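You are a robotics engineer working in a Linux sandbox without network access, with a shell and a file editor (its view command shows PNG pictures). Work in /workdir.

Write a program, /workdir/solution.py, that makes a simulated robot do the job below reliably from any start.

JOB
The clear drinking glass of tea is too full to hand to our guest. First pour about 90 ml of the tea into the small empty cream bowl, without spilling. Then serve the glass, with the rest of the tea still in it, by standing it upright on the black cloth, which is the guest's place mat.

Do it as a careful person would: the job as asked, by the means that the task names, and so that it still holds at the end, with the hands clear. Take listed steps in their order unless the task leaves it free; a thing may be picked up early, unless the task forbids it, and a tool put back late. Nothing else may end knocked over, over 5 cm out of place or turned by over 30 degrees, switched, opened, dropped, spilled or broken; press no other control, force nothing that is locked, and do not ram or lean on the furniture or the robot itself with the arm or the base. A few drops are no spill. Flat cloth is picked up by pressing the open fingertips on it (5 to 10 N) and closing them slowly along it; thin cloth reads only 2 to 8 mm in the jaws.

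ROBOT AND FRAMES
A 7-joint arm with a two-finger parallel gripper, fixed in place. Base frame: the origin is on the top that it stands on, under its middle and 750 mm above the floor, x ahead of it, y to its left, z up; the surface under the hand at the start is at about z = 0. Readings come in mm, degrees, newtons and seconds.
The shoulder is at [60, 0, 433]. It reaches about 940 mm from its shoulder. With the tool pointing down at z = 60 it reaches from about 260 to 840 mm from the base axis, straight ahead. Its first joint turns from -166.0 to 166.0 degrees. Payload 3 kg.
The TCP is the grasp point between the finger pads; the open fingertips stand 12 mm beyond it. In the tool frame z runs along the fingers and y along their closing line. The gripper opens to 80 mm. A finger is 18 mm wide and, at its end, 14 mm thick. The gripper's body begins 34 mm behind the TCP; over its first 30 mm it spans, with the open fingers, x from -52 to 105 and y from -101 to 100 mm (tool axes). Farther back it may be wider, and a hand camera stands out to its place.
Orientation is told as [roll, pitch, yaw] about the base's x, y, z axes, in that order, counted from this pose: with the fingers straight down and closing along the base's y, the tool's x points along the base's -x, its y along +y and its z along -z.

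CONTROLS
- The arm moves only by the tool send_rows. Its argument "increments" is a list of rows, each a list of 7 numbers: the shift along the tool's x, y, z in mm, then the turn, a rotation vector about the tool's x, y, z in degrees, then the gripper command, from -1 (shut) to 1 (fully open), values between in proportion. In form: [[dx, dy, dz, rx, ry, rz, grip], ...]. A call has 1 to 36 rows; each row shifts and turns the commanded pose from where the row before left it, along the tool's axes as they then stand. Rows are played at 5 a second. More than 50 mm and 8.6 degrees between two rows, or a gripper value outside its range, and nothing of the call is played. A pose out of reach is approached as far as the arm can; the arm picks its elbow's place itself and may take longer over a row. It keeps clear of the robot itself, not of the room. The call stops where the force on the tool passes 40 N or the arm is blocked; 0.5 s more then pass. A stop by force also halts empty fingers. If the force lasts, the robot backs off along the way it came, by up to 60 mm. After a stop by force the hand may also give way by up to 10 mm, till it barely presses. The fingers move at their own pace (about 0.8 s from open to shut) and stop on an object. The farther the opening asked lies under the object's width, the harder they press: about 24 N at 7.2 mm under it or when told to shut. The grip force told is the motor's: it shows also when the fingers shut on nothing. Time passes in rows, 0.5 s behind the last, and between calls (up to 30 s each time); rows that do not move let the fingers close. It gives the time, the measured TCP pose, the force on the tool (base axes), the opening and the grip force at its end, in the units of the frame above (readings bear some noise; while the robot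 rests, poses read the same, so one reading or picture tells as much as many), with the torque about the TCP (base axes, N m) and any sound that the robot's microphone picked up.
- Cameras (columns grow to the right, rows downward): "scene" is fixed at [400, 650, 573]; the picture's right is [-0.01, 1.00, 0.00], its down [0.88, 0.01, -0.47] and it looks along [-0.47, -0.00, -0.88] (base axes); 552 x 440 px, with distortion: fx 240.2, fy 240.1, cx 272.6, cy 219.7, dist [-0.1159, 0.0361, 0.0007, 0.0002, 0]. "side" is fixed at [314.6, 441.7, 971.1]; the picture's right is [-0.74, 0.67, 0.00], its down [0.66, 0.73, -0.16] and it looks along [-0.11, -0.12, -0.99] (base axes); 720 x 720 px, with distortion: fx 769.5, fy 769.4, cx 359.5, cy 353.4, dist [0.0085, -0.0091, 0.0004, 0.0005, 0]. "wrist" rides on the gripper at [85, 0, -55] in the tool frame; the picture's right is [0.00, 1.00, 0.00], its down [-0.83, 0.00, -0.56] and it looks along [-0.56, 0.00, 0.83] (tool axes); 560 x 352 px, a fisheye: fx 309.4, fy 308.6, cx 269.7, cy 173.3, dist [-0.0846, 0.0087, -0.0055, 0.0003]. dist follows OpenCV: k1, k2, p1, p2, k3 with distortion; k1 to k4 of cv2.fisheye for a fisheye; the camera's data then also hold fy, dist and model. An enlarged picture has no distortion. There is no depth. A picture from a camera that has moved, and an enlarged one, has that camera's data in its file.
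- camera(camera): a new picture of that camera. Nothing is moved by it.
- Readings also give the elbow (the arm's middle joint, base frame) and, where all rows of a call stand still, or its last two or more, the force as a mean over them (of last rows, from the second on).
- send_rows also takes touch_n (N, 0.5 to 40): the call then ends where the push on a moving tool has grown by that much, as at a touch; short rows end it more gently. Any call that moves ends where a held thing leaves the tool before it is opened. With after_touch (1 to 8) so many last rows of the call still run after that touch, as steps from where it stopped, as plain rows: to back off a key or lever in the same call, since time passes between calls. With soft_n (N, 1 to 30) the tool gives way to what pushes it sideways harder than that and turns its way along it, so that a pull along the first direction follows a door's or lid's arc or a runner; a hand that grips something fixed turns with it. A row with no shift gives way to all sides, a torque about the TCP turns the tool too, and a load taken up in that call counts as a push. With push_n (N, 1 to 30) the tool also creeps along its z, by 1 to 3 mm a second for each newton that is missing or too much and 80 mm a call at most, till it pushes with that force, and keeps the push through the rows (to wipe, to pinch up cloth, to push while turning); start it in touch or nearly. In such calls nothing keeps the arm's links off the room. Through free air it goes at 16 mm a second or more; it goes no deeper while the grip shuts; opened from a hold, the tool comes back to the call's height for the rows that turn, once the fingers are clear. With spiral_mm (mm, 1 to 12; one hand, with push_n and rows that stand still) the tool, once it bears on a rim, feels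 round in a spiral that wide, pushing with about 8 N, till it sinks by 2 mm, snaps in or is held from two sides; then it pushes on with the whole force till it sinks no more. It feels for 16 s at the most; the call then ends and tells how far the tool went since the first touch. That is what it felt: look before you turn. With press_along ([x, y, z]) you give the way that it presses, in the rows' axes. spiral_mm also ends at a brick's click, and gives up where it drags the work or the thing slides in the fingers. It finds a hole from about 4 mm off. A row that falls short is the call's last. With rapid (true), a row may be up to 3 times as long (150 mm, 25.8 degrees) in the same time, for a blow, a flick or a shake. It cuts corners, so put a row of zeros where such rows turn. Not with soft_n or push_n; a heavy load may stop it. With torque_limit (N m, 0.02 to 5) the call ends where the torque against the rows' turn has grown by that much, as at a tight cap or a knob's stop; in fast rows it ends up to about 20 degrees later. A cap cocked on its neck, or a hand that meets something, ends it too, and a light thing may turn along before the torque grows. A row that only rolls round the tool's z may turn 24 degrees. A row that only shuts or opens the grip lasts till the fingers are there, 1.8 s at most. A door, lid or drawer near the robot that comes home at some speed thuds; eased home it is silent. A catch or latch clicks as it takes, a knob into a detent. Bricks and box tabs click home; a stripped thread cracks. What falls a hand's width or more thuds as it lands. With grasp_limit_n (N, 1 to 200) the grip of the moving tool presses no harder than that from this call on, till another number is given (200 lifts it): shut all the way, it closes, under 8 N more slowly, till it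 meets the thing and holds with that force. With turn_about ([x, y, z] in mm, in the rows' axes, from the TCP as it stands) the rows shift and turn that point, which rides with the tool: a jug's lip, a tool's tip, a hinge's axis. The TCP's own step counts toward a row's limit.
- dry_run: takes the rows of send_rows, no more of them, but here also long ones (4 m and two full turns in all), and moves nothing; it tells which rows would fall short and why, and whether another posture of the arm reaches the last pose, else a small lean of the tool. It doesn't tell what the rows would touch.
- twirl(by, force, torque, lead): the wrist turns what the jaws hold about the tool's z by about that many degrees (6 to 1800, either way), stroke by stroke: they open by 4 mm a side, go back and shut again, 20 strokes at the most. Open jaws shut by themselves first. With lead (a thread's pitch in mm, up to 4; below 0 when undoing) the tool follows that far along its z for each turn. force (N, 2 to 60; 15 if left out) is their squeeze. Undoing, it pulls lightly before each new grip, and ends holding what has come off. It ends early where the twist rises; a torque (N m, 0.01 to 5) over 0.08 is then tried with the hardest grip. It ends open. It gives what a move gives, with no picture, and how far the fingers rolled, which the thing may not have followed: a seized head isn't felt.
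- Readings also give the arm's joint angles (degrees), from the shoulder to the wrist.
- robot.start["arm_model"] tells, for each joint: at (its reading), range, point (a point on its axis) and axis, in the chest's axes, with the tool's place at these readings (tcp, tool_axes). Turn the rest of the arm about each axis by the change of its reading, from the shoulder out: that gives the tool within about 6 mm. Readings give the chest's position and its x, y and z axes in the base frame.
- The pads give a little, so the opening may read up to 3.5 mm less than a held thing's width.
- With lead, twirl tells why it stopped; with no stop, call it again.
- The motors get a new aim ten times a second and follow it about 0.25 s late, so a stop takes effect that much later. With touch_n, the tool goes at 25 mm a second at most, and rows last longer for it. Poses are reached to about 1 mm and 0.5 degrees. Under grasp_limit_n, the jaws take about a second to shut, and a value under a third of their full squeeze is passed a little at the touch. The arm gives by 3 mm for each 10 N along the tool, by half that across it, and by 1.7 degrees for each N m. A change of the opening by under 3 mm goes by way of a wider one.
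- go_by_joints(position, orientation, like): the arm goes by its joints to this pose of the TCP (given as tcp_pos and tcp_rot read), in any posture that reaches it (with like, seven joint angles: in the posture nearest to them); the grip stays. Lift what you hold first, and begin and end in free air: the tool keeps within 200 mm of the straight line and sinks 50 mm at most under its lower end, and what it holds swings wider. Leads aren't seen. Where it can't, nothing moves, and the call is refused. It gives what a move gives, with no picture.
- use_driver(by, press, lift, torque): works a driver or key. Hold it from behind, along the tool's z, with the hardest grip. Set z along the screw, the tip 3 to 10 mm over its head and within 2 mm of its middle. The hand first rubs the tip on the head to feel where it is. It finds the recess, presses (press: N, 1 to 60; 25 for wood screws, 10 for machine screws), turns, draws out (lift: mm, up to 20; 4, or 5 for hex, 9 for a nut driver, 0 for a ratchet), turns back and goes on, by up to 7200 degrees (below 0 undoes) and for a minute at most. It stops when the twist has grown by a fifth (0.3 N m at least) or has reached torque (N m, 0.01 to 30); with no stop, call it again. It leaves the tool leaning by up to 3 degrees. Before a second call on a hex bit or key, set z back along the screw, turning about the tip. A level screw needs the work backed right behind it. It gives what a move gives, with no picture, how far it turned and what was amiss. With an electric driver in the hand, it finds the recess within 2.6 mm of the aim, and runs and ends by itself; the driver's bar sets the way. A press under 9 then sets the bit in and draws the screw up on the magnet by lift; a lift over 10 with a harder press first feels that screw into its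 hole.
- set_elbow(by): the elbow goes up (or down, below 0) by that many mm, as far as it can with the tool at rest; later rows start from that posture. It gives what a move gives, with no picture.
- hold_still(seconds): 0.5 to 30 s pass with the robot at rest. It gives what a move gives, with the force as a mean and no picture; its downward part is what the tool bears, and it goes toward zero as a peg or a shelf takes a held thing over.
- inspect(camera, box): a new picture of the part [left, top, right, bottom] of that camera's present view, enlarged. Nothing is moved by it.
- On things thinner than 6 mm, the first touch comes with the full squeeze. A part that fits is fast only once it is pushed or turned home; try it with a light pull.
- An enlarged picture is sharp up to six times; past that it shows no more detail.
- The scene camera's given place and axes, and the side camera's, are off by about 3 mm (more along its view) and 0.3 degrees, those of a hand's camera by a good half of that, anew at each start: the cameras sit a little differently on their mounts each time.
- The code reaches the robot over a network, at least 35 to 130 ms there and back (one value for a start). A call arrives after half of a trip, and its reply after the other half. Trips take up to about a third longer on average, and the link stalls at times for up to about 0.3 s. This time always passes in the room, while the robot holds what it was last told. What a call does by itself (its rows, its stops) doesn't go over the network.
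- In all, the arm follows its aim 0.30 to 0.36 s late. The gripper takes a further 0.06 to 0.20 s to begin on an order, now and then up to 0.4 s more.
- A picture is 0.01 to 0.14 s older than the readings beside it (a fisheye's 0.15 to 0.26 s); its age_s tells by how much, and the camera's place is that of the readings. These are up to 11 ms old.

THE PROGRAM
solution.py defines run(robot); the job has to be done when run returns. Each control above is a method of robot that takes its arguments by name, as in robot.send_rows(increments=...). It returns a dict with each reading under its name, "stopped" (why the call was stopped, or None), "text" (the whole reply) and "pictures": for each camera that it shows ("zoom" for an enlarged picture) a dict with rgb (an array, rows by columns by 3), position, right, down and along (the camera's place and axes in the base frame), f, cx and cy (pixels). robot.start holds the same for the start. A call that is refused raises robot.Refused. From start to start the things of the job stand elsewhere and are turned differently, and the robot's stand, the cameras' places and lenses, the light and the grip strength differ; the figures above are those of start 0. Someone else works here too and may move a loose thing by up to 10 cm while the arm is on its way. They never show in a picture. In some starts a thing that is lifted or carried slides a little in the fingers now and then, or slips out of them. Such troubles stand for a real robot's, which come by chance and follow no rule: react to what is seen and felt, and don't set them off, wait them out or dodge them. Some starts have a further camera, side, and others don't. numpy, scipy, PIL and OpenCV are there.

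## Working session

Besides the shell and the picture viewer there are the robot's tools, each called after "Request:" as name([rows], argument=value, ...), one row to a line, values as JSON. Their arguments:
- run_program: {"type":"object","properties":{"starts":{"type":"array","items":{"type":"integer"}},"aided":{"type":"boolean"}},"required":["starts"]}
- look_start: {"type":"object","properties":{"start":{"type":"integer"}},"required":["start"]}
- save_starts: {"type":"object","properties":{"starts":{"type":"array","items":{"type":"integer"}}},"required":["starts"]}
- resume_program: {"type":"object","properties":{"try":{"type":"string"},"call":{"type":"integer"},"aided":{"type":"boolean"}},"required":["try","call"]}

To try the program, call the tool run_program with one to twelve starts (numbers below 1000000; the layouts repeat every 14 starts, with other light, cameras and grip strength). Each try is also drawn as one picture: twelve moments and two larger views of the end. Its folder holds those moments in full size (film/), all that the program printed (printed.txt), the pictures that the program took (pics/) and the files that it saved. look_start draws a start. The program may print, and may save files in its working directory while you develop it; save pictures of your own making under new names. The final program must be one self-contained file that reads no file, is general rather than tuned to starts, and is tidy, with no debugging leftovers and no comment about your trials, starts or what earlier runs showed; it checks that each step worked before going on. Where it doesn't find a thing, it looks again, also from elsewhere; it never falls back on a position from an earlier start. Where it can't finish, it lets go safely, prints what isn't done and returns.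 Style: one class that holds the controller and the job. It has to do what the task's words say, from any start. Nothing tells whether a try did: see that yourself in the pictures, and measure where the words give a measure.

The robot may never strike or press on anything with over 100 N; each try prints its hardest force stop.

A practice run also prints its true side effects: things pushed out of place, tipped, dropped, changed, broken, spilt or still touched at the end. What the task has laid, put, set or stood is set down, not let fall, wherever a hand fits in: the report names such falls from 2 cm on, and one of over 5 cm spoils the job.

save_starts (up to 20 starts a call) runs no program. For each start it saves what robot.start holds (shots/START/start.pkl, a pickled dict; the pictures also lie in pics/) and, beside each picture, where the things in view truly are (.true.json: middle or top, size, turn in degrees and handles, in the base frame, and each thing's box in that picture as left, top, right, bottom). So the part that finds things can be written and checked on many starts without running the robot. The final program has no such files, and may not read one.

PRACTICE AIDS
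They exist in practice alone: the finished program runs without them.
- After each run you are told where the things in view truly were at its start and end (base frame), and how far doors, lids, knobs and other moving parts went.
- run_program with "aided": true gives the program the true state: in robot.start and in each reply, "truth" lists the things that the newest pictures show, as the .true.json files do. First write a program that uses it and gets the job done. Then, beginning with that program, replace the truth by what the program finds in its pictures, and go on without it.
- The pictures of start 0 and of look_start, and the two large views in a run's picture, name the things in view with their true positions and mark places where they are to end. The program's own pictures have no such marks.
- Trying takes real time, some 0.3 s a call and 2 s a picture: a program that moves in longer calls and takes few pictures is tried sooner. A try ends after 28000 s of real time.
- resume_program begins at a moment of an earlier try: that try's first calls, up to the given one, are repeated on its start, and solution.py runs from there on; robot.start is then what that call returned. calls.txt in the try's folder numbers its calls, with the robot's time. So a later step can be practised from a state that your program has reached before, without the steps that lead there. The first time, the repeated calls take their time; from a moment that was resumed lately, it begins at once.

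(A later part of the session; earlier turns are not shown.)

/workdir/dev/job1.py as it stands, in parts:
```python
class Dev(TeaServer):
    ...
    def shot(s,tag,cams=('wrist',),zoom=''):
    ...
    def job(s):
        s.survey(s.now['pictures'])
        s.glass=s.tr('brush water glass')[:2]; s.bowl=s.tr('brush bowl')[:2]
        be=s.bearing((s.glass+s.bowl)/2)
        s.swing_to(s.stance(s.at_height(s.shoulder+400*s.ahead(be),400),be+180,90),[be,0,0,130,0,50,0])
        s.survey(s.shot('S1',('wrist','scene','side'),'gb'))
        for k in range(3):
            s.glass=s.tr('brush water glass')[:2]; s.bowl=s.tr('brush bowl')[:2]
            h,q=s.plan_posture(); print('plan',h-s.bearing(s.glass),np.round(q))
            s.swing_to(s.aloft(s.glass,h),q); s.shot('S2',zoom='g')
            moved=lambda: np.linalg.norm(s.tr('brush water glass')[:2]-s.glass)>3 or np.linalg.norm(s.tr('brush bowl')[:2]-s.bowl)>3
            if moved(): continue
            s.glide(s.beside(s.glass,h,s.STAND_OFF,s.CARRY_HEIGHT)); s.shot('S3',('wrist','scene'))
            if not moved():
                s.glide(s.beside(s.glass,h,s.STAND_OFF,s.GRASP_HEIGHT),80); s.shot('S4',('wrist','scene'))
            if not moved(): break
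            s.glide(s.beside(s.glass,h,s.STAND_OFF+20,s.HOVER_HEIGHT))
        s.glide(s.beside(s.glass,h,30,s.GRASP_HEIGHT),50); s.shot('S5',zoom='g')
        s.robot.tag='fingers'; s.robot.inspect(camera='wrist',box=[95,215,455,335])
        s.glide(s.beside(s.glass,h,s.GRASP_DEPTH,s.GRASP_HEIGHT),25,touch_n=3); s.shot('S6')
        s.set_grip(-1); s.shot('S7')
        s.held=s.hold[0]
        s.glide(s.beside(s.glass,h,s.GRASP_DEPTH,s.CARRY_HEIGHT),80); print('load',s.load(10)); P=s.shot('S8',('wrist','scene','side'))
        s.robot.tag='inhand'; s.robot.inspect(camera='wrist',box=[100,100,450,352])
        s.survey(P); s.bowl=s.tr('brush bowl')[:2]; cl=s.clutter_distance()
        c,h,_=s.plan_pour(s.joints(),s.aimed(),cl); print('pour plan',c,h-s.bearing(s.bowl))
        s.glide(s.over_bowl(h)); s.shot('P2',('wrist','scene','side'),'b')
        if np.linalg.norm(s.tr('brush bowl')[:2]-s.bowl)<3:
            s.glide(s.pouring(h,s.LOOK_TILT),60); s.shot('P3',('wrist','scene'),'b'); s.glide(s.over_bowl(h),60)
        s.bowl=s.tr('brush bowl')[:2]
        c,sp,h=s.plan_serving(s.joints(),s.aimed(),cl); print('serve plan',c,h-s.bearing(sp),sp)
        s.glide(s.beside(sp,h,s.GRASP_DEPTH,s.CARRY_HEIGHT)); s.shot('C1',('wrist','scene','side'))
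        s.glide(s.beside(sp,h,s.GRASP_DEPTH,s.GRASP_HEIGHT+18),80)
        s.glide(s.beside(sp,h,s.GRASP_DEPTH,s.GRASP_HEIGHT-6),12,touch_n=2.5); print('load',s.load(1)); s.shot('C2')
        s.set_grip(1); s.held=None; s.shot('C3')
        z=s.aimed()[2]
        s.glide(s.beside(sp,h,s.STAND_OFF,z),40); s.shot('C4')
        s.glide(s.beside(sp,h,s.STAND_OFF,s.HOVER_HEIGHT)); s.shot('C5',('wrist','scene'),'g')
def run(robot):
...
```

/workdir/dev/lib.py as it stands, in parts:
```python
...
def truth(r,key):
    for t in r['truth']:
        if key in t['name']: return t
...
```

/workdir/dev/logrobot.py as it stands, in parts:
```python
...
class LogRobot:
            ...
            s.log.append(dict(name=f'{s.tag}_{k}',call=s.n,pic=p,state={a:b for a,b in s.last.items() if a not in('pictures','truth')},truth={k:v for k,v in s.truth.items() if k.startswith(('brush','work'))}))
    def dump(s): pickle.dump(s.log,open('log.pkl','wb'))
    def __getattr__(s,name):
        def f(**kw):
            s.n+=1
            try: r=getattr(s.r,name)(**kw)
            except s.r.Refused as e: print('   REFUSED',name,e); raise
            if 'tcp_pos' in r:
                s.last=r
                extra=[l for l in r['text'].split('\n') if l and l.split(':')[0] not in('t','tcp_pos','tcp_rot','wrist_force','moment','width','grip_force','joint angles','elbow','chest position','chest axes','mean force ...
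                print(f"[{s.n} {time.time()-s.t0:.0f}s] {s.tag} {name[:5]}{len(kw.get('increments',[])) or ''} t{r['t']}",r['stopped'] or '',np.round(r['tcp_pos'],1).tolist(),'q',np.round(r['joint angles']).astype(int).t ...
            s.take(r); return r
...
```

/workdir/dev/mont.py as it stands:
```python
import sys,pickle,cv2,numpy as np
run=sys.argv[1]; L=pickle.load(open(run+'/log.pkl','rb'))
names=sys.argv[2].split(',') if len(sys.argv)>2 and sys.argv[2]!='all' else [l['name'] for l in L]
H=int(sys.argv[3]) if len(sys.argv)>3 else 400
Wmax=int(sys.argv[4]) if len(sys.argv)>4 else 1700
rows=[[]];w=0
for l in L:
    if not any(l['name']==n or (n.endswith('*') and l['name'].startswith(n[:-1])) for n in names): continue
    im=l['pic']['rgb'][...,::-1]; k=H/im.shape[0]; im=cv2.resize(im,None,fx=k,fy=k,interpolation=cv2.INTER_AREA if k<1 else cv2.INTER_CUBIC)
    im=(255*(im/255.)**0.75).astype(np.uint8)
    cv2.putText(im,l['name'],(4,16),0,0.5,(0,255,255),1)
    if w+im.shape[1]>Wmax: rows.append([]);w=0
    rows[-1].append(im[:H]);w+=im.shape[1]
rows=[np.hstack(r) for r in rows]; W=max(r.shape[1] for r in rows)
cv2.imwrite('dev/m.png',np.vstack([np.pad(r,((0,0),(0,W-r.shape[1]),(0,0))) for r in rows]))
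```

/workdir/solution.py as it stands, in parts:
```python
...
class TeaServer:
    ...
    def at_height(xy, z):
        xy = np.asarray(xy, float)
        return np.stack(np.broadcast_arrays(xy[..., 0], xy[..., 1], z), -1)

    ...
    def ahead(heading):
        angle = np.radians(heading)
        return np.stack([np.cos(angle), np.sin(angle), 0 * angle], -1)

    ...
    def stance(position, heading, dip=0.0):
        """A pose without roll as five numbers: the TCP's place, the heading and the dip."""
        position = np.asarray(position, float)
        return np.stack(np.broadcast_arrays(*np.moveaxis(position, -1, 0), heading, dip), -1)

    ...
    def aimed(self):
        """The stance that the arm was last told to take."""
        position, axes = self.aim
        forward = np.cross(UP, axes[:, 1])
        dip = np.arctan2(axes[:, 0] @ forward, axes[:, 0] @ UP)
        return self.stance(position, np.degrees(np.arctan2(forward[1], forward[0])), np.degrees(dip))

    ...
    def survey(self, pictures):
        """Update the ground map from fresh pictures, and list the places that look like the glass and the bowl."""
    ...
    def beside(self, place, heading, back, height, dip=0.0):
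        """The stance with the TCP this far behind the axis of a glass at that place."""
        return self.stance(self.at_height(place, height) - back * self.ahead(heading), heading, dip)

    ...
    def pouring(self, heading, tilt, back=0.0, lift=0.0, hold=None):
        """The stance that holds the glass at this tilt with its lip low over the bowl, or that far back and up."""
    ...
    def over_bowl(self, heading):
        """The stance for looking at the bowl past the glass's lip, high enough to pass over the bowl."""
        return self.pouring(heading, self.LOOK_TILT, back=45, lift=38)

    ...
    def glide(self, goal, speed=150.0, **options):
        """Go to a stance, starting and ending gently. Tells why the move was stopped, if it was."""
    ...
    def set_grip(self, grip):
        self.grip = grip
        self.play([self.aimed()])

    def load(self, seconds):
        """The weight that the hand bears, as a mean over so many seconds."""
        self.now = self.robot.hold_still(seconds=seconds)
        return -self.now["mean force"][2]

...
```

Request:
run_program(starts=[0,2,13], aided=true)

```text
start 0: the program ran to its end; ended at 83 s after 64 calls; force stops 0; side effects: none; picture: runs/011_start0/film.png
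truly, at the start (base frame, mm): brush water glass middle [302.0, 616.0, 46.0], turned 122.0 degrees; brush bowl middle [354.0, 350.0, 23.0], turned 77.0 degrees; work cloth middle [51.0, 500.0, 1.0]; pen case lid middle [-81.0, 500.0, 22.0], turned to -0.0 degrees (shut 0.0, open 115.0); pen case middle [-81.0, 500.0, 7.0], turned 45.0 degrees; eraser middle [-148.0, 543.0, 7.0], turned 63.0 degrees; open-fronted desk box middle [-164.0, 640.0, 32.0], turned 44.0 degrees; mini memo pad middle [-166.0, 559.0, 6.0], turned 63.0 degrees; resin lamp switch middle [-4.0, 858.0, 77.0], slid to 0.0 (shut 0.0, open 12.0); mini glue bottle middle [-173.0, 503.0, 11.0], turned -21.0 degrees; memo block middle [-188.0, 483.0, 3.0], turned -29.0 degrees; memo flag pack middle [-189.0, 435.0, 1.0], turned -26.0 degrees; resin lamp drawer middle [-1.0, 864.0, 19.0], slid to 0.0 (shut 0.0, open 105.0); rosy sticker pack middle [-196.0, 353.0, 39.0], turned 0.0 degrees; landscape sticker pack middle [-203.0, 351.0, 38.0], turned 0.0 degrees; sponge middle [188.0, 873.0, 16.0]
truly, at the end (base frame, mm): brush water glass middle [79.0, 541.0, 47.0], turned -65.0 degrees; brush bowl middle [354.0, 350.0, 23.0], turned 77.0 degrees; work cloth middle [51.0, 500.0, 1.0]; pen case lid middle [-81.0, 500.0, 22.0], turned to -0.0 degrees (shut 0.0, open 115.0); pen case middle [-81.0, 500.0, 7.0], turned 45.0 degrees; eraser middle [-148.0, 543.0, 7.0], turned 63.0 degrees; open-fronted desk box middle [-164.0, 640.0, 32.0], turned 44.0 degrees; mini memo pad middle [-166.0, 559.0, 6.0], turned 63.0 degrees; mini glue bottle middle [-173.0, 503.0, 11.0], turned -21.0 degrees; resin lamp switch middle [-4.0, 858.0, 77.0], slid to 0.0 (shut 0.0, open 12.0); wide cloud washi tape middle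 [-229.0, 565.0, 79.0], turned 63.0 degrees; memo block middle [-188.0, 483.0, 3.0], turned -29.0 degrees; wide moss washi tape middle [-239.0, 525.0, 59.0], turned 40.0 degrees; memo flag pack middle [-189.0, 435.0, 1.0], turned -26.0 degrees; sponge middle [188.0, 873.0, 16.0]; wide garden washi tape middle [-258.0, 542.0, 88.0], turned 25.0 degrees
truly, parts that move: pen case lid turns from 0 (shut) to 115 (open) degrees: -0 at the start, -0 to -0 on the way, -0 at the end; resin lamp switch slides from 0 (shut) to 12 (open) mm: 0 at the start, 0 to 0 on the way, 0 at the end; resin lamp drawer slides from 0 (shut) to 105 (open) mm: 0 at the start, 0 to 0 on the way, 0 at the end
5 23.7 
[29 92s] S7 hold_ t46.2  [296.7, 615.4, 131.9] q [107, 67, -25, 88, -72, 74, -31] F [0.02, 0.02, -4.53] w 76.5 24.3 
load 4.53
    S8 glass [303.0, 615.0, 119.0] 0 in tool [-12.9   0.2   6.4] bowl [354. 350.  23.]
pour plan 0.39257723877340794 -65.0
[34 111s] inhand send_13 t51.8  [243.8, 379.6, 136.0] q [106, 32, -21, 137, -66, 55, -18] F [-0.6, -0.8, -4.3] w 76.5 24.4 
    P2 glass [244.0, 380.0, 122.0] 28 in tool [-12.3  -0.5   6.6] bowl [354. 350.  23.]
[41 134s] P2 send_8 t54.8  [286.2, 368.2, 97.5] q [103, 40, -24, 135, -71, 49, -14] F [0.0, 0.6, -4.2] w 76.5 23.5 
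    P3 glass [286.0, 368.0, 84.0] 28 in tool [-12.    0.2   6.2] bowl [354. 350.  23.]
[46 153s] P3 send_8 t57.5  [241.6, 379.4, 134.9] q [106, 33, -21, 137, -66, 55, -18] F [0.1, -0.5, -4.2] w 75.9 23.7 
serve plan 1.1078008791530942 79.99999999999999 [ 79.9   540.088]
[47 176s] P3 send_23 t63.5  [177.8, 465.5, 134.0] q [85, 69, -14, 66, 8, 123, -7] F [-0.2, 0.6, -4.7] w 75.9 24.5 
[48 183s] P3 send_23 t68.8  [87.2, 540.2, 132.3] q [71, 56, -7, 104, 82, 99, 19] F [-0.6, 0.1, -4.6] w 75.9 23.8 
    C1 glass [81.0, 541.0, 120.0] 1 in tool [-12.3  -0.5   6.2] bowl [354. 350.  23.]
[52 192s] C1 send_6 t71.1  [86.5, 538.8, 77.4] q [71, 64, -7, 98, 82, 99, 17] F [0.1, -0.1, -4.7] w 75.3 22.1 
[53 198s] C1 send_15 t74.0 stopped in row 12: the force on the tool changed by as much as was asked; the commanded pose now lies on the row's line, as far along as the tool got [86.2, 539.4, 60.3] q [70, 67, -6, 95, 82, 99, 17] F [0.0, -0.6, -2.7] w 75.3 21.7 ["stopped in row 12: the force on the tool changed by as much as was asked; the commanded pose now lies on the row's line, as far along as the tool got"]
[54 201s] C1 hold_ t75.6  [86.2, 539.5, 60.5] q [70, 67, -6, 95, 82, 99, 17] F [-0.05, 0.14, -4.39] w 75.3 21.9 
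load 4.39
    C2 glass [78.0, 541.0, 48.0] 1 in tool [-12.5  -0.3   8.3] bowl [354. 350.  23.]
[56 205s] C2 send_1 t76.9  [86.1, 540.0, 60.2] q [70, 67, -6, 95, 82, 99, 17] F [-0.9, -0.4, -0.1] w 79.9 0.1 
    C3 glass [79.0, 541.0, 47.0] 0 in tool [-13.2  -0.5   7.1] bowl [354. 350.  23.]
[58 209s] C3 send_10 t79.7  [132.6, 529.5, 60.1] q [67, 68, -8, 92, 79, 101, 18] F [0.3, 0.5, 0.6] w 79.9 0.1 
    C4 glass [79.0, 541.0, 47.0] 0 in tool [-12.9  -0.1  54.9] bowl [354. 350.  23.]
[60 214s] C4 send_10 t82.6  [133.2, 527.7, 259.8] q [70, 38, -12, 113, 78, 104, 27] F [-0.4, 0.4, 0.2] w 79.9 0.2 
    C5 glass [79.0, 541.0, 47.0] 0 in tool [-212.5    1.    56.7] bowl [354. 350.  23.]

start 2: the program ran to its end; ended at 79 s after 63 calls; force stops 0; side effects: none; picture: runs/011_start2/film.png
truly, at the start (base frame, mm): brush water glass middle [388.0, 670.0, 46.0], turned 156.0 degrees; brush bowl middle [363.0, 409.0, 23.0], turned 81.0 degrees; work cloth middle [122.0, 499.0, 1.0]; pen case lid middle [-11.0, 500.0, 22.0], turned to -0.0 degrees (shut 0.0, open 115.0); pen case middle [-11.0, 500.0, 7.0], turned 45.0 degrees; wash washi tape middle [-180.0, 446.0, 73.0], turned -123.0 degrees; narrow dotted washi tape middle [-170.0, 454.0, 63.0], turned 76.0 degrees; rosy sticker pack middle [-125.0, 353.0, 39.0], turned 0.0 degrees; blossom washi tape middle [-199.0, 450.0, 83.0], turned 53.0 degrees; landscape sticker pack middle [-133.0, 351.0, 38.0], turned 0.0 degrees; glitter washi tape middle [-191.0, 431.0, 69.0], turned -23.0 degrees; wide cloud washi tape middle [-158.0, 565.0, 79.0], turned 63.0 degrees; wide leaf washi tape middle [-176.0, 481.0, 57.0], turned 55.0 degrees; pebble sticker pack middle [-127.0, 335.0, 33.0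], turned 0.0 degrees; wide garden washi tape middle [-187.0, 542.0, 88.0], turned 25.0 degrees; wide moss washi tape middle [-168.0, 525.0, 59.0], turned 40.0 degrees
truly, at the end (base frame, mm): brush water glass middle [385.0, 673.0, 46.0], turned 152.0 degrees; brush bowl middle [363.0, 409.0, 23.0], turned 81.0 degrees; work cloth middle [122.0, 499.0, 1.0]; pen case lid middle [-10.0, 500.0, 22.0], turned to -0.0 degrees (shut 0.0, open 115.0); pen case middle [-11.0, 500.0, 7.0], turned 45.0 degrees; eraser middle [-77.0, 543.0, 7.0], turned 63.0 degrees; mini memo pad middle [-95.0, 559.0, 6.0], turned 63.0 degrees; mini glue bottle middle [-102.0, 503.0, 11.0], turned -21.0 degrees; open-fronted desk box middle [-93.0, 640.0, 32.0], turned 44.0 degrees; wide cloud washi tape middle [-158.0, 565.0, 79.0], turned 63.0 degrees; memo block middle [-117.0, 483.0, 3.0], turned -29.0 degrees; memo flag pack middle [-118.0, 435.0, 1.0], turned -26.0 degrees; wide moss washi tape middle [-168.0, 525.0, 59.0], turned 40.0 degrees; narrow dotted washi tape middle [-170.0, 454.0, 63.0], turned 76.0 degrees; wide garden washi tape middle [-187.0, 542.0, 88.0], turned 25.0 degrees; wide leaf washi tape middle [-176.0, 481.0, 57.0], turned 55.0 degrees
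truly, parts that move: pen case lid turns from 0 (shut) to 115 (open) degrees: -0 at the start, -0 to -0 on the way, -0 at the end; resin lamp switch slides from 0 (shut) to 12 (open) mm: 0 at the start, 0 to 0 on the way, 0 at the end; resin lamp drawer slides from 0 (shut) to 105 (open) mm: 0 at the start, 0 to 0 on the way, 0 at the end
12, 89, -144, 66, -3] F [-0.02, -0.08, 0.14] w 77.0 27.1 
    S7 glass [388.0, 670.0, 46.0] 0 in tool [-12.8   0.5   7.4] bowl [363. 409.  23.]
[28 81s] S7 send_7 t37.6 stopped in row 7: the held thing left the tool; the commanded pose is now the measured one [382.8, 664.3, 131.9] q [82, 58, -13, 98, -146, 64, -4] F [-0.4, -0.5, -0.7] w 0.0 20.5 ['stopped in row 7: the held thing left the tool; the commanded pose is now the measured one']
[29 88s] S7 hold_ t48.1  [382.8, 664.2, 131.7] q [82, 58, -13, 98, -146, 64, -4] F [0.03, 0.05, -0.02] w 0.0 20.9 
load 0.02
    S8 glass [385.0, 673.0, 46.0] 0 in tool [-85.7  -4.8   8. ] bowl [363. 409.  23.]
pour plan 0.05408450710756219 -25.0
[34 102s] inhand send_17 t54.5  [260.9, 354.1, 136.8] q [85, 23, -9, 155, -132, 57, 1] F [0.6, 0.5, -0.5] w 0.0 21.2 
    P2 glass [385.0, 673.0, 46.0] 0 in tool [  42.7 -221.4  272.9] bowl [363. 409.  23.]
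[41 113s] P2 send_8 t57.4  [302.3, 375.2, 96.1] q [83, 34, -12, 145, -138, 57, 4] F [0.4, 0.5, -0.5] w 0.0 19.7 
    P3 glass [385.0, 673.0, 46.0] 0 in tool [  56.4 -222.3  213.2] bowl [363. 409.  23.]
[46 120s] P3 send_8 t60.1  [262.3, 353.8, 134.9] q [86, 24, -10, 154, -132, 58, 1] F [0.0, 0.8, -0.3] w 0.0 19.7 
serve plan 2.353876394455695 -20.0 [200.1   539.988]
[47 123s] P3 send_10 t63.8  [196.3, 533.8, 130.4] q [96, 45, -8, 135, -145, 86, 4] F [0.4, -0.1, 0.3] w 0.0 19.9 
    C1 glass [385.0, 673.0, 46.0] 0 in tool [-84.9  76.4 221.5] bowl [363. 409.  23.]
[51 130s] C1 send_6 t66.0  [196.5, 535.3, 76.8] q [96, 54, -6, 128, -144, 89, 6] F [0.1, -0.3, 0.2] w 0.0 20.0 
[52 137s] C1 send_15 t69.7  [195.8, 533.4, 53.0] q [95, 58, -6, 126, -144, 90, 6] F [0.0, -0.2, 1.0] w 0.0 20.5 
[53 146s] C1 hold_ t71.3  [195.7, 533.3, 53.0] q [95, 58, -6, 126, -144, 90, 6] F [0.6, 0.17, 1.48] w 0.0 20.3 
load -1.48
    C2 glass [385.0, 673.0, 46.0] 0 in tool [ -6.9  76.9 222.4] bowl [363. 409.  23.]
[55 155s] C2 send_1 t73.1  [195.7, 533.4, 53.0] q [95, 58, -6, 126, -144, 90, 6] F [0.3, 0.33, 0.69] w 79.8 0.0 
    C3 glass [385.0, 673.0, 46.0] 0 in tool [ -6.6  76.9 222.3] bowl [363. 409.  23.]
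[57 169s] C3 send_10 t75.9  [168.5, 494.1, 54.2] q [98, 58, -4, 132, -139, 95, 8] F [0.0, 0.4, 0.0] w 79.8 0.1 
    C4 glass [385.0, 673.0, 46.0] 0 in tool [ -7.6  77.1 270.1] bowl [363. 409.  23.]
[59 175s] C4 send_11 t79.0  [168.2, 493.2, 261.0] q [98, 17, -7, 153, -144, 80, -4] F [0.2, 0.9, 0.3] w 79.8 0.1 
    C5 glass [385.0, 673.0, 46.0] 0 in tool [-214.1   76.1  271.8] bowl [363. 409.  23.]

start 13: the program ran to its end; ended at 84 s after 63 calls; force stops 0; side effects: none; picture: runs/011_start13/film.png
truly, at the start (base frame, mm): brush water glass middle [825.0, -412.0, 46.0], turned -78.0 degrees; brush bowl middle [448.0, -491.0, 23.0], turned 146.0 degrees; work cloth middle [500.0, -121.0, 1.0]; pen case lid middle [500.0, 11.0, 22.0], turned to -0.0 degrees (shut 0.0, open 115.0); pen case middle [500.0, 11.0, 7.0], turned -45.0 degrees
truly, at the end (base frame, mm): brush water glass middle [510.0, -117.0, 47.0], turned -27.0 degrees; brush bowl middle [449.0, -491.0, 23.0], turned 145.0 degrees; work cloth middle [500.0, -121.0, 1.0]; pen case lid middle [500.0, 11.0, 22.0], turned to -0.0 degrees (shut 0.0, open 115.0); pen case middle [500.0, 11.0, 7.0], turned -45.0 degrees; eraser middle [543.0, 78.0, 7.0], turned -27.0 degrees; mini glue bottle middle [503.0, 103.0, 11.0], turned -111.0 degrees; rosy sticker pack middle [353.0, 125.0, 39.0], turned -90.0 degrees; mini memo pad middle [559.0, 95.0, 6.0], turned -27.0 degrees; landscape sticker pack middle [351.0, 133.0, 38.0], turned -90.0 degrees; memo block middle [483.0, 118.0, 3.0], turned -119.0 degrees; memo flag pack middle [435.0, 118.0, 1.0], turned -116.0 degrees; narrow dotted washi tape middle [454.0, 170.0, 63.0], turned -14.0 degrees; wide cloud washi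 tape middle [565.0, 159.0, 79.0], turned -27.0 degrees; pebble sticker pack middle [335.0, 127.0, 33.0], turned -90.0 degrees; wash washi tape middle [446.0, 180.0, 73.0], turned 147.0 degrees
truly, parts that move: pen case lid turns from 0 (shut) to 115 (open) degrees: -0 at the start, -0 to -0 on the way, -0 at the end; resin lamp switch slides from 0 (shut) to 12 (open) mm: 0 at the start, 0 to 0 on the way, 0 at the end; resin lamp drawer slides from 0 (shut) to 105 (open) mm: 0 at the start, 0 to 0 on the way, 0 at the end
0.0, 133.2] q [-43, 78, 21, 58, 151, 42, 1] F [0.0, -0.6, -4.4] w 76.8 28.9 
[29 85s] S7 hold_ t49.0  [819.8, -410.0, 132.9] q [-43, 78, 21, 58, 151, 42, 1] F [0.06, -0.02, -4.49] w 76.8 28.7 
load 4.49
    S8 glass [825.0, -412.0, 119.0] 0 in tool [-13.9   0.3   5.5] bowl [ 448. -491.   23.]
pour plan 0.2524387673859814 55.0
[34 111s] inhand send_26 t57.6  [333.6, -497.9, 134.0] q [-73, 39, -2, 119, 90, 61, 25] F [0.8, 0.9, -5.3] w 75.9 26.4 
    P2 glass [336.0, -498.0, 117.0] 23 in tool [-13.9   0.1  10. ] bowl [ 448. -491.   23.]
[41 136s] P2 send_8 t61.0  [377.8, -495.5, 98.3] q [-71, 46, 1, 114, 95, 58, 23] F [-1.5, -0.8, -4.2] w 75.9 25.9 
    P3 glass [380.0, -495.0, 81.0] 23 in tool [-14.3  -0.5  10. ] bowl [ 449. -491.   23.]
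[46 156s] P3 send_8 t64.0  [334.2, -499.5, 133.9] q [-73, 39, -2, 118, 91, 61, 25] F [-0.1, -0.7, -3.8] w 75.9 26.2 
serve plan 0.1435012672001224 40.0 [ 500.1   -119.876]
[47 174s] P3 send_22 t69.7  [495.1, -122.4, 130.9] q [-64, 46, 20, 140, 106, 78, -8] F [-0.1, 1.0, -4.4] w 75.9 26.1 
    C1 glass [506.0, -117.0, 115.0] 7 in tool [-15.9  -0.4  12.1] bowl [ 449. -491.   23.]
[51 183s] C1 send_6 t72.3  [495.4, -123.2, 75.1] q [-62, 56, 17, 133, 104, 78, -11] F [-0.1, 0.2, -5.6] w 75.9 26.1 
[52 190s] C1 send_15 t74.6 stopped in row 9: the force on the tool changed by as much as was asked; the commanded pose now lies on the row's line, as far along as the tool got [495.4, -123.6, 66.6] q [-62, 58, 16, 132, 104, 79, -12] F [-0.1, 1.0, -3.6] w 75.9 25.5 ["stopped in row 9: the force on the tool changed by as much as was asked; the commanded pose now lies on the row's line, as far along as the tool got"]
[53 192s] C1 hold_ t76.3  [495.5, -123.6, 66.9] q [-62, 58, 16, 132, 104, 79, -12] F [0.17, -0.01, -4.11] w 75.9 26.3 
load 4.11
    C2 glass [506.0, -119.0, 50.0] 6 in tool [-16.9   0.2  11.4] bowl [ 449. -491.   23.]
[55 200s] C2 send_1 t77.4  [495.5, -123.6, 66.9] q [-62, 58, 16, 132, 104, 79, -12] F [0.3, -0.2, -0.1] w 80.1 0.0 
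    C3 glass [510.0, -117.0, 47.0] 0 in tool [-19.9  -0.   15.9] bowl [ 449. -491.   23.]
[57 206s] C3 send_10 t80.3  [450.5, -143.0, 66.0] q [-65, 57, 12, 134, 99, 82, -12] F [0.0, 0.1, 0.7] w 80.1 0.1 
    C4 glass [510.0, -117.0, 47.0] 0 in tool [-19.2   1.1  64.9] bowl [ 449. -491.   23.]
[59 211s] C4 send_10 t83.3  [449.2, -142.5, 260.2] q [-68, 16, 19, 157, 105, 83, 6] F [-0.7, -0.4, 0.4] w 80.1 0.0 
    C5 glass [510.0, -117.0, 47.0] 0 in tool [-213.3    2.1   65.6] bowl [ 449. -491.   23.]
```

```bash
cd /workdir; cut -c1-200 runs/011_start2/printed.txt | head -24; echo; cut -c1-200 runs/011_start13/printed.txt | head -22; ls runs/011_start2 runs/011_start2/film; cat runs/011_start2/calls.txt | sed -n 24,32p | cut -c1-250
```

```text
[1 6s] start go_by t4.7  [262.0, 345.2, 400.1] q [58, -24, 1, 148, 1, 56, -1] F [0.7, 0.2, 1.0] w 80.1 0.0 
    S1 glass [388.0, 670.0, 46.0] 0 in tool [-344.    54.5  354.2] bowl [363. 409.  23.]
plan -20.0 [  89.   21.  -17.  126. -136.   35.  -19.]
[11 50s] S1 go_by t24.0  [287.4, 572.8, 260.0] q [86, 21, -14, 126, -136, 36, -20] F [0.6, -0.6, 0.5] w 80.1 0.0 
    S2 glass [388.0, 670.0, 46.0] 0 in tool [-135.2   -0.7  217. ] bowl [363. 409.  23.]
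[14 55s] S2 send_8 t26.5  [349.2, 631.3, 130.3] q [85, 54, -13, 108, -144, 69, -2] F [0.0, 0.0, 0.2] w 80.1 0.0 
    S3 glass [388.0, 670.0, 46.0] 0 in tool [-84.1  -0.8  55.1] bowl [363. 409.  23.]
[17 59s] S3 send_7 t28.8  [347.1, 632.9, 59.3] q [84, 66, -11, 99, -143, 71, -2] F [-0.4, 0.2, -0.6] w 80.1 0.0 
    S4 glass [388.0, 670.0, 46.0] 0 in tool [-13.1   1.8  55.2] bowl [363. 409.  23.]
[20 65s] S4 send_4 t30.5  [365.9, 649.5, 59.6] q [82, 67, -11, 94, -144, 68, -2] F [-0.1, 0.0, -0.2] w 80.1 0.2 
    S5 glass [388.0, 670.0, 46.0] 0 in tool [-13.5   0.7  30.2] bowl [363. 409.  23.]
[24 72s] fingers send_8 t33.1  [382.4, 665.2, 58.7] q [81, 70, -12, 89, -144, 66, -4] F [-0.2, 0.7, -0.4] w 80.1 0.2 
    S6 glass [388.0, 670.0, 46.0] 0 in tool [-12.7   0.4   7.4] bowl [363. 409.  23.]
[26 76s] S6 send_1 t35.0  [382.4, 665.2, 58.8] q [81, 70, -12, 89, -144, 66, -3] F [-0.02, -0.08, 0.14] w 77.0 27.1 
    S7 glass [388.0, 670.0, 46.0] 0 in tool [-12.8   0.5   7.4] bowl [363. 409.  23.]
[28 81s] S7 send_7 t37.6 stopped in row 7: the held thing left the tool; the commanded pose is now the measured one [382.8, 664.3, 131.9] q [82, 58, -13, 98, -146, 64, -4] F [-0.4, -0.5, -0.7] w 0.0 2
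[29 88s] S7 hold_ t48.1  [382.8, 664.2, 131.7] q [82, 58, -13, 98, -146, 64, -4] F [0.03, 0.05, -0.02] w 0.0 20.9 
load 0.02
    S8 glass [385.0, 673.0, 46.0] 0 in tool [-85.7  -4.8   8. ] bowl [363. 409.  23.]
pour plan 0.05408450710756219 -25.0
[34 102s] inhand send_17 t54.5  [260.9, 354.1, 136.8] q [85, 23, -9, 155, -132, 57, 1] F [0.6, 0.5, -0.5] w 0.0 21.2 
    P2 glass [385.0, 673.0, 46.0] 0 in tool [  42.7 -221.4  272.9] bowl [363. 409.  23.]
[41 113s] P2 send_8 t57.4  [302.3, 375.2, 96.1] q [83, 34, -12, 145, -138, 57, 4] F [0.4, 0.5, -0.5] w 0.0 19.7 
    P3 glass [385.0, 673.0, 46.0] 0 in tool [  56.4 -222.3  213.2] bowl [363. 409.  23.]

[1 4s] start go_by t3.6  [375.1, -246.7, 400.0] q [-38, -24, 0, 148, 0, 55, 0] F [-0.7, 0.4, -0.2] w 79.9 0.1 
    S1 glass [825.0, -412.0, 46.0] 0 in tool [-454.8  148.8  355.1] bowl [ 448. -491.   23.]
plan 10.0 [-56.  40.  28.  98. 159.  17.  -3.]
[11 47s] S1 go_by t23.9  [691.6, -367.7, 259.7] q [-54, 39, 26, 98, 158, 17, 0] F [0.3, -0.2, 0.3] w 79.9 0.1 
    S2 glass [825.0, -412.0, 46.0] 0 in tool [-133.5    0.4  218.2] bowl [ 448. -491.   23.]
[14 52s] S2 send_8 t26.6  [772.1, -396.7, 133.1] q [-48, 69, 21, 78, 153, 51, -3] F [-0.5, 0.0, 0.4] w 79.9 0.1 
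    S3 glass [825.0, -412.0, 46.0] 0 in tool [-87.3  -1.9  54.7] bowl [ 448. -491.   23.]
[17 56s] S3 send_7 t29.1  [774.0, -395.9, 58.7] q [-45, 81, 19, 66, 151, 52, -2] F [0.0, -0.3, 0.3] w 79.9 0.1 
    S4 glass [825.0, -412.0, 46.0] 0 in tool [-12.9  -0.5  53.4] bowl [ 448. -491.   23.]
[20 60s] S4 send_4 t31.0  [797.9, -403.6, 59.9] q [-42, 86, 19, 54, 150, 47, 2] F [0.3, 0.0, -0.7] w 79.9 0.0 
    S5 glass [825.0, -412.0, 46.0] 0 in tool [-14.   -0.4  28.3] bowl [ 448. -491.   23.]
[24 67s] fingers send_8 t33.9  [819.9, -410.6, 59.8] q [-36, 96, 17, 34, 148, 39, 8] F [0.2, 0.5, 0.6] w 79.9 0.1 
    S6 glass [825.0, -412.0, 46.0] 0 in tool [-13.8  -0.2   5.2] bowl [ 448. -491.   23.]
[26 70s] S6 send_1 t36.1  [820.1, -410.7, 60.0] q [-36, 96, 17, 34, 148, 39, 8] F [0.13, 0.02, 0.32] w 76.8 28.9 
    S7 glass [825.0, -412.0, 46.0] 0 in tool [-14.   -0.3   5. ] bowl [ 448. -491.   23.]
[28 76s] S7 send_7 t38.4  [819.9, -410.0, 133.2] q [-43, 78, 21, 58, 151, 42, 1] F [0.0, -0.6, -4.4] w 76.8 28.9 
[29 85s] S7 hold_ t49.0  [819.8, -410.0, 132.9] q [-43, 78, 21, 58, 151, 42, 1] F [0.06, -0.02, -4.49] w 76.8 28.7 
load 4.49
    S8 glass [825.0, -412.0, 119.0] 0 in tool [-13.9   0.3   5.5] bowl [ 448. -491.   23.]
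pour plan 0.2524387673859814 55.0
[34 111s] inhand send_26 t57.6  [333.6, -497.9, 134.0] q [-73, 39, -2, 119, 90, 61, 25] F [0.8, 0.9, -5.3] w 75.9 26.4 
    P2 glass [336.0, -498.0, 117.0] 23 in tool [-13.9   0.1  10. ] bowl [ 448. -491.   23.]
runs/011_start2:
calls.txt
film
film.png
log.pkl
pics
printed.txt
solution.py

runs/011_start2/film:
00_0s.png
01_5s.png
02_27s.png
03_29s.png
04_48s.png
05_48s.png
06_55s.png
07_58s.png
08_64s.png
09_70s.png
10_79s.png
11_79s.png
24 33.1 s send_rows
25 33.2 s camera
26 35.0 s send_rows
27 35.0 s camera
28 37.6 s send_rows
29 48.1 s hold_still
30 48.2 s camera
31 48.3 s camera
32 48.4 s camera
```

```bash
cd /workdir; python3 dev/mont.py runs/011_start13 S1_wrist,S1_wrist_g_zoom,S1_wrist_b_zoom,S2_wrist,S2_wrist_g_zoom,S3_wrist,S4_wrist,S5_wrist,S5_wrist_g_zoom,S7_wrist,P2_wrist,P3_wrist,C1_wrist 330 1700
```

```text
(no output)
```

View /workdir/dev/m.png

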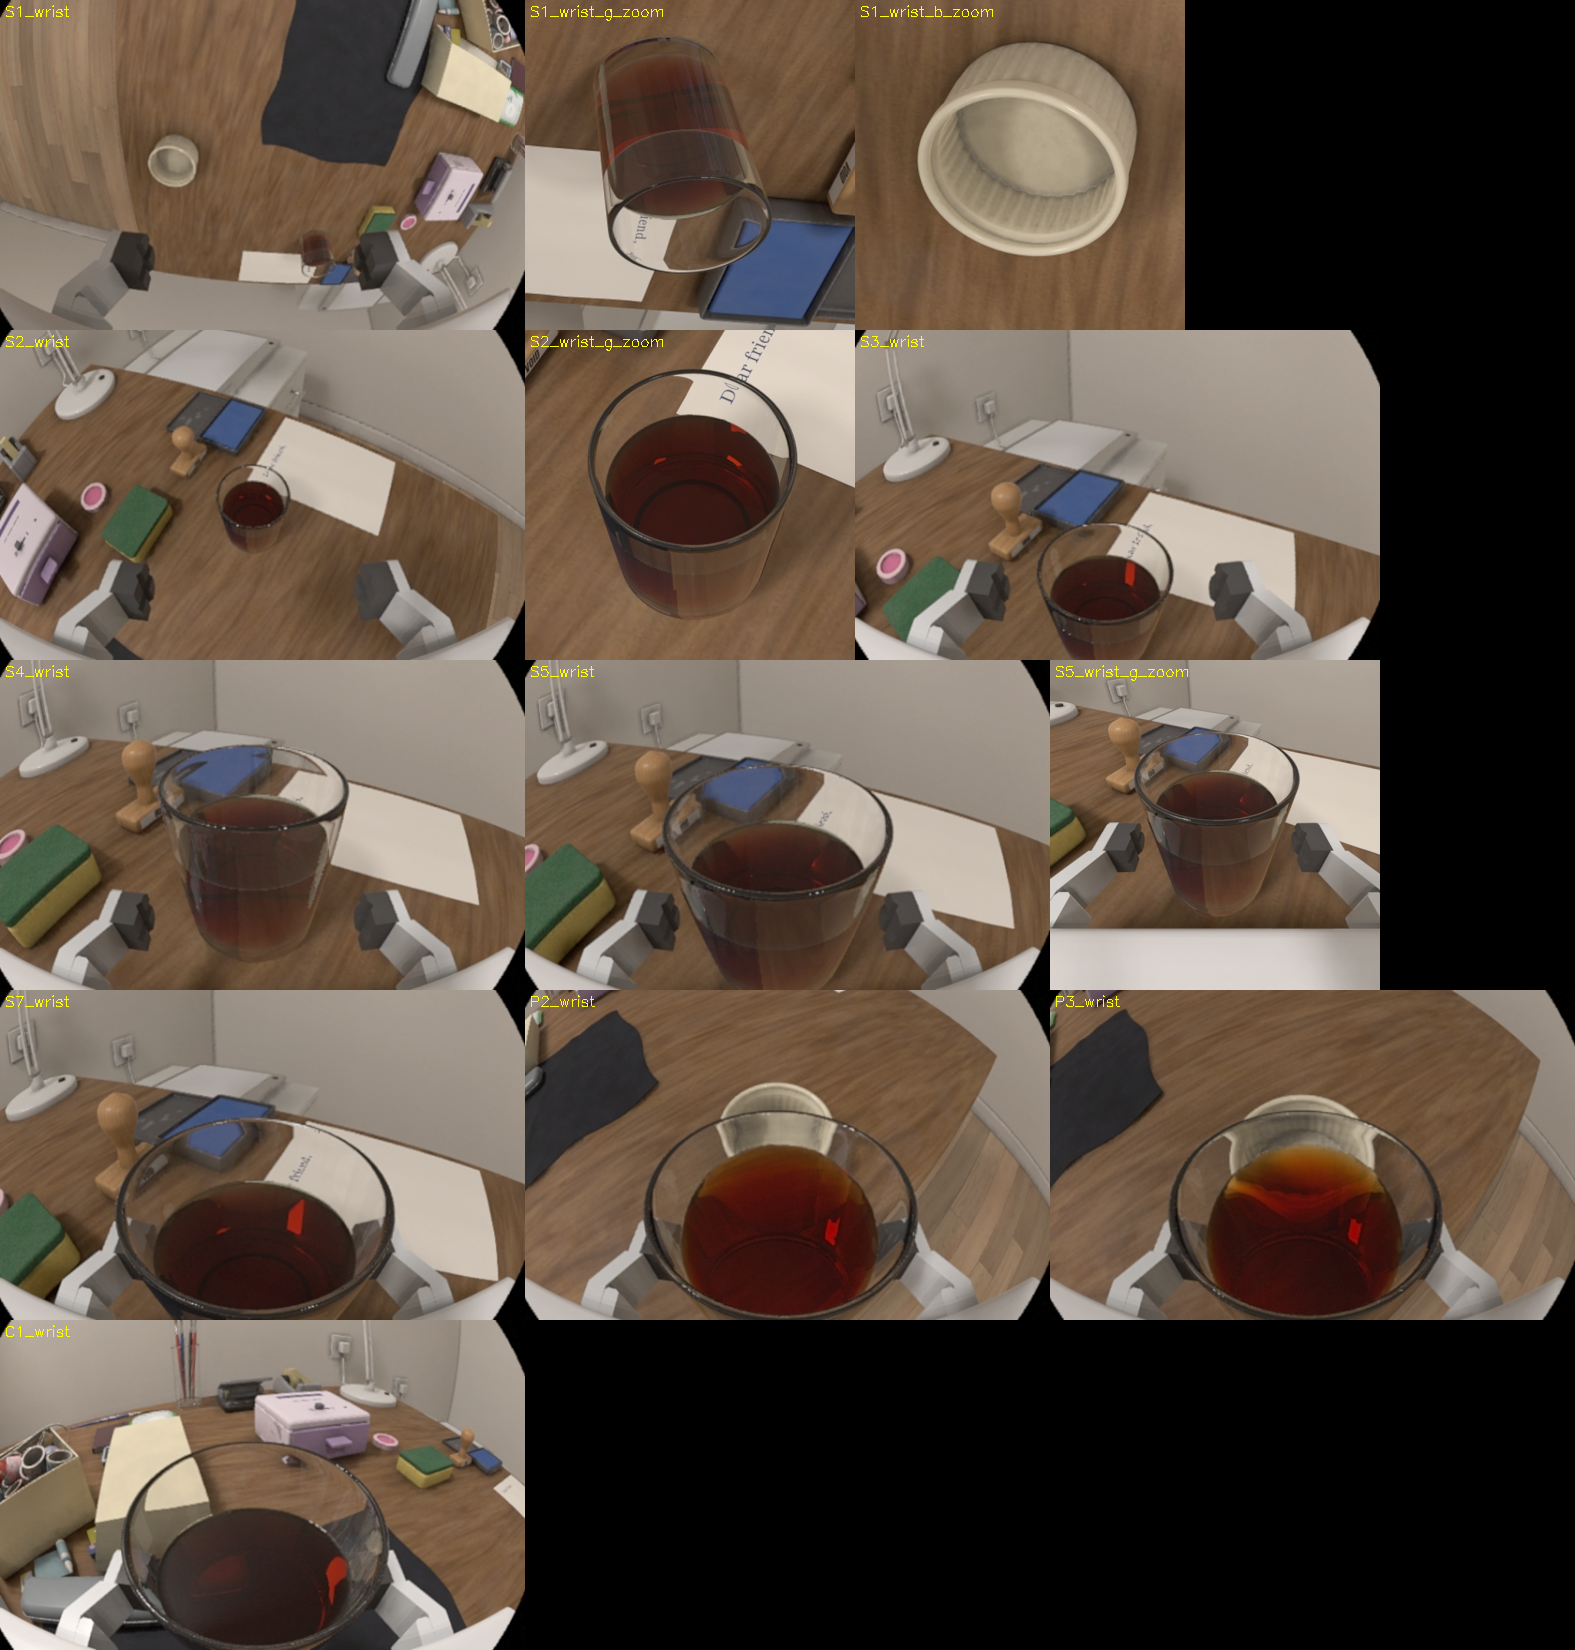

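```bash
cd /workdir; python3 - <<'E'
p='dev/job1.py'; s=open(p).read()
s=s.replace('''        s.survey(s.shot('S1',('wrist','scene','side'),'gb'))
''','''        s.survey(s.shot('S1',('wrist','scene','side'),'gb'))
        for k in range(3):
            if s.go(): return
            s.shot('D1',('wrist','scene')); s.held=None
            a=s.aimed(); s.glide(s.stance(s.at_height(a[:3]-40*s.ahead(a[3]),260),a[3],25)); s.set_grip(1); s.shot('D2',('wrist','scene','side'),'g')
            if s.robot.truth['brush water glass']['tilt']>5: return
    def go(s):
''')
s=s.replace("s.glide(s.beside(s.glass,h,s.GRASP_DEPTH,s.CARRY_HEIGHT),80); print('load',s.load(10));","if s.glide(s.beside(s.glass,h,s.GRASP_DEPTH,s.CARRY_HEIGHT),50): return\n        print('load',s.load(10));")
s=s.replace("s.glide(s.over_bowl(h)); s.shot('P2'","if s.glide(s.over_bowl(h)): return\n        s.shot('P2'")
s=s.replace("s.glide(s.pouring(h,s.LOOK_TILT),60); s.shot('P3'","s.glide(s.pouring(h,s.LOOK_TILT,lift=8),60); s.shot('P3'")
s=s.replace("s.glide(s.beside(sp,h,s.GRASP_DEPTH,s.CARRY_HEIGHT)); s.shot('C1'","if s.glide(s.beside(sp,h,s.GRASP_DEPTH,s.CARRY_HEIGHT)): return\n        s.shot('C1'")
s=s.replace("s.shot('C5',('wrist','scene'),'g')","s.shot('C5',('wrist','scene'),'g'); return True")
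open(p,'w').write(s)
p='dev/logrobot.py'; s=open(p).read()
s=s.replace("if l and l.split","if l and not l.startswith('stopped') and l.split").replace("r['stopped'] or ''","(r['stopped'] or '')[:60]")
s=s.replace("    def dump(s): pickle.dump(s.log,open('log.pkl','wb'))","    def dump(s): pickle.dump(s.log,open('log.pkl','wb'))")
open(p,'w').write(s)
E
cat src/[a-f]*.py dev/logrobot.py dev/job1.py > solution.py; python3 -c "import solution"; df -h . | tail -1; du -sh runs/011_start0
```

```text
/dev/vda        252G  1.9G   80G   3% /
60M	runs/011_start0
```

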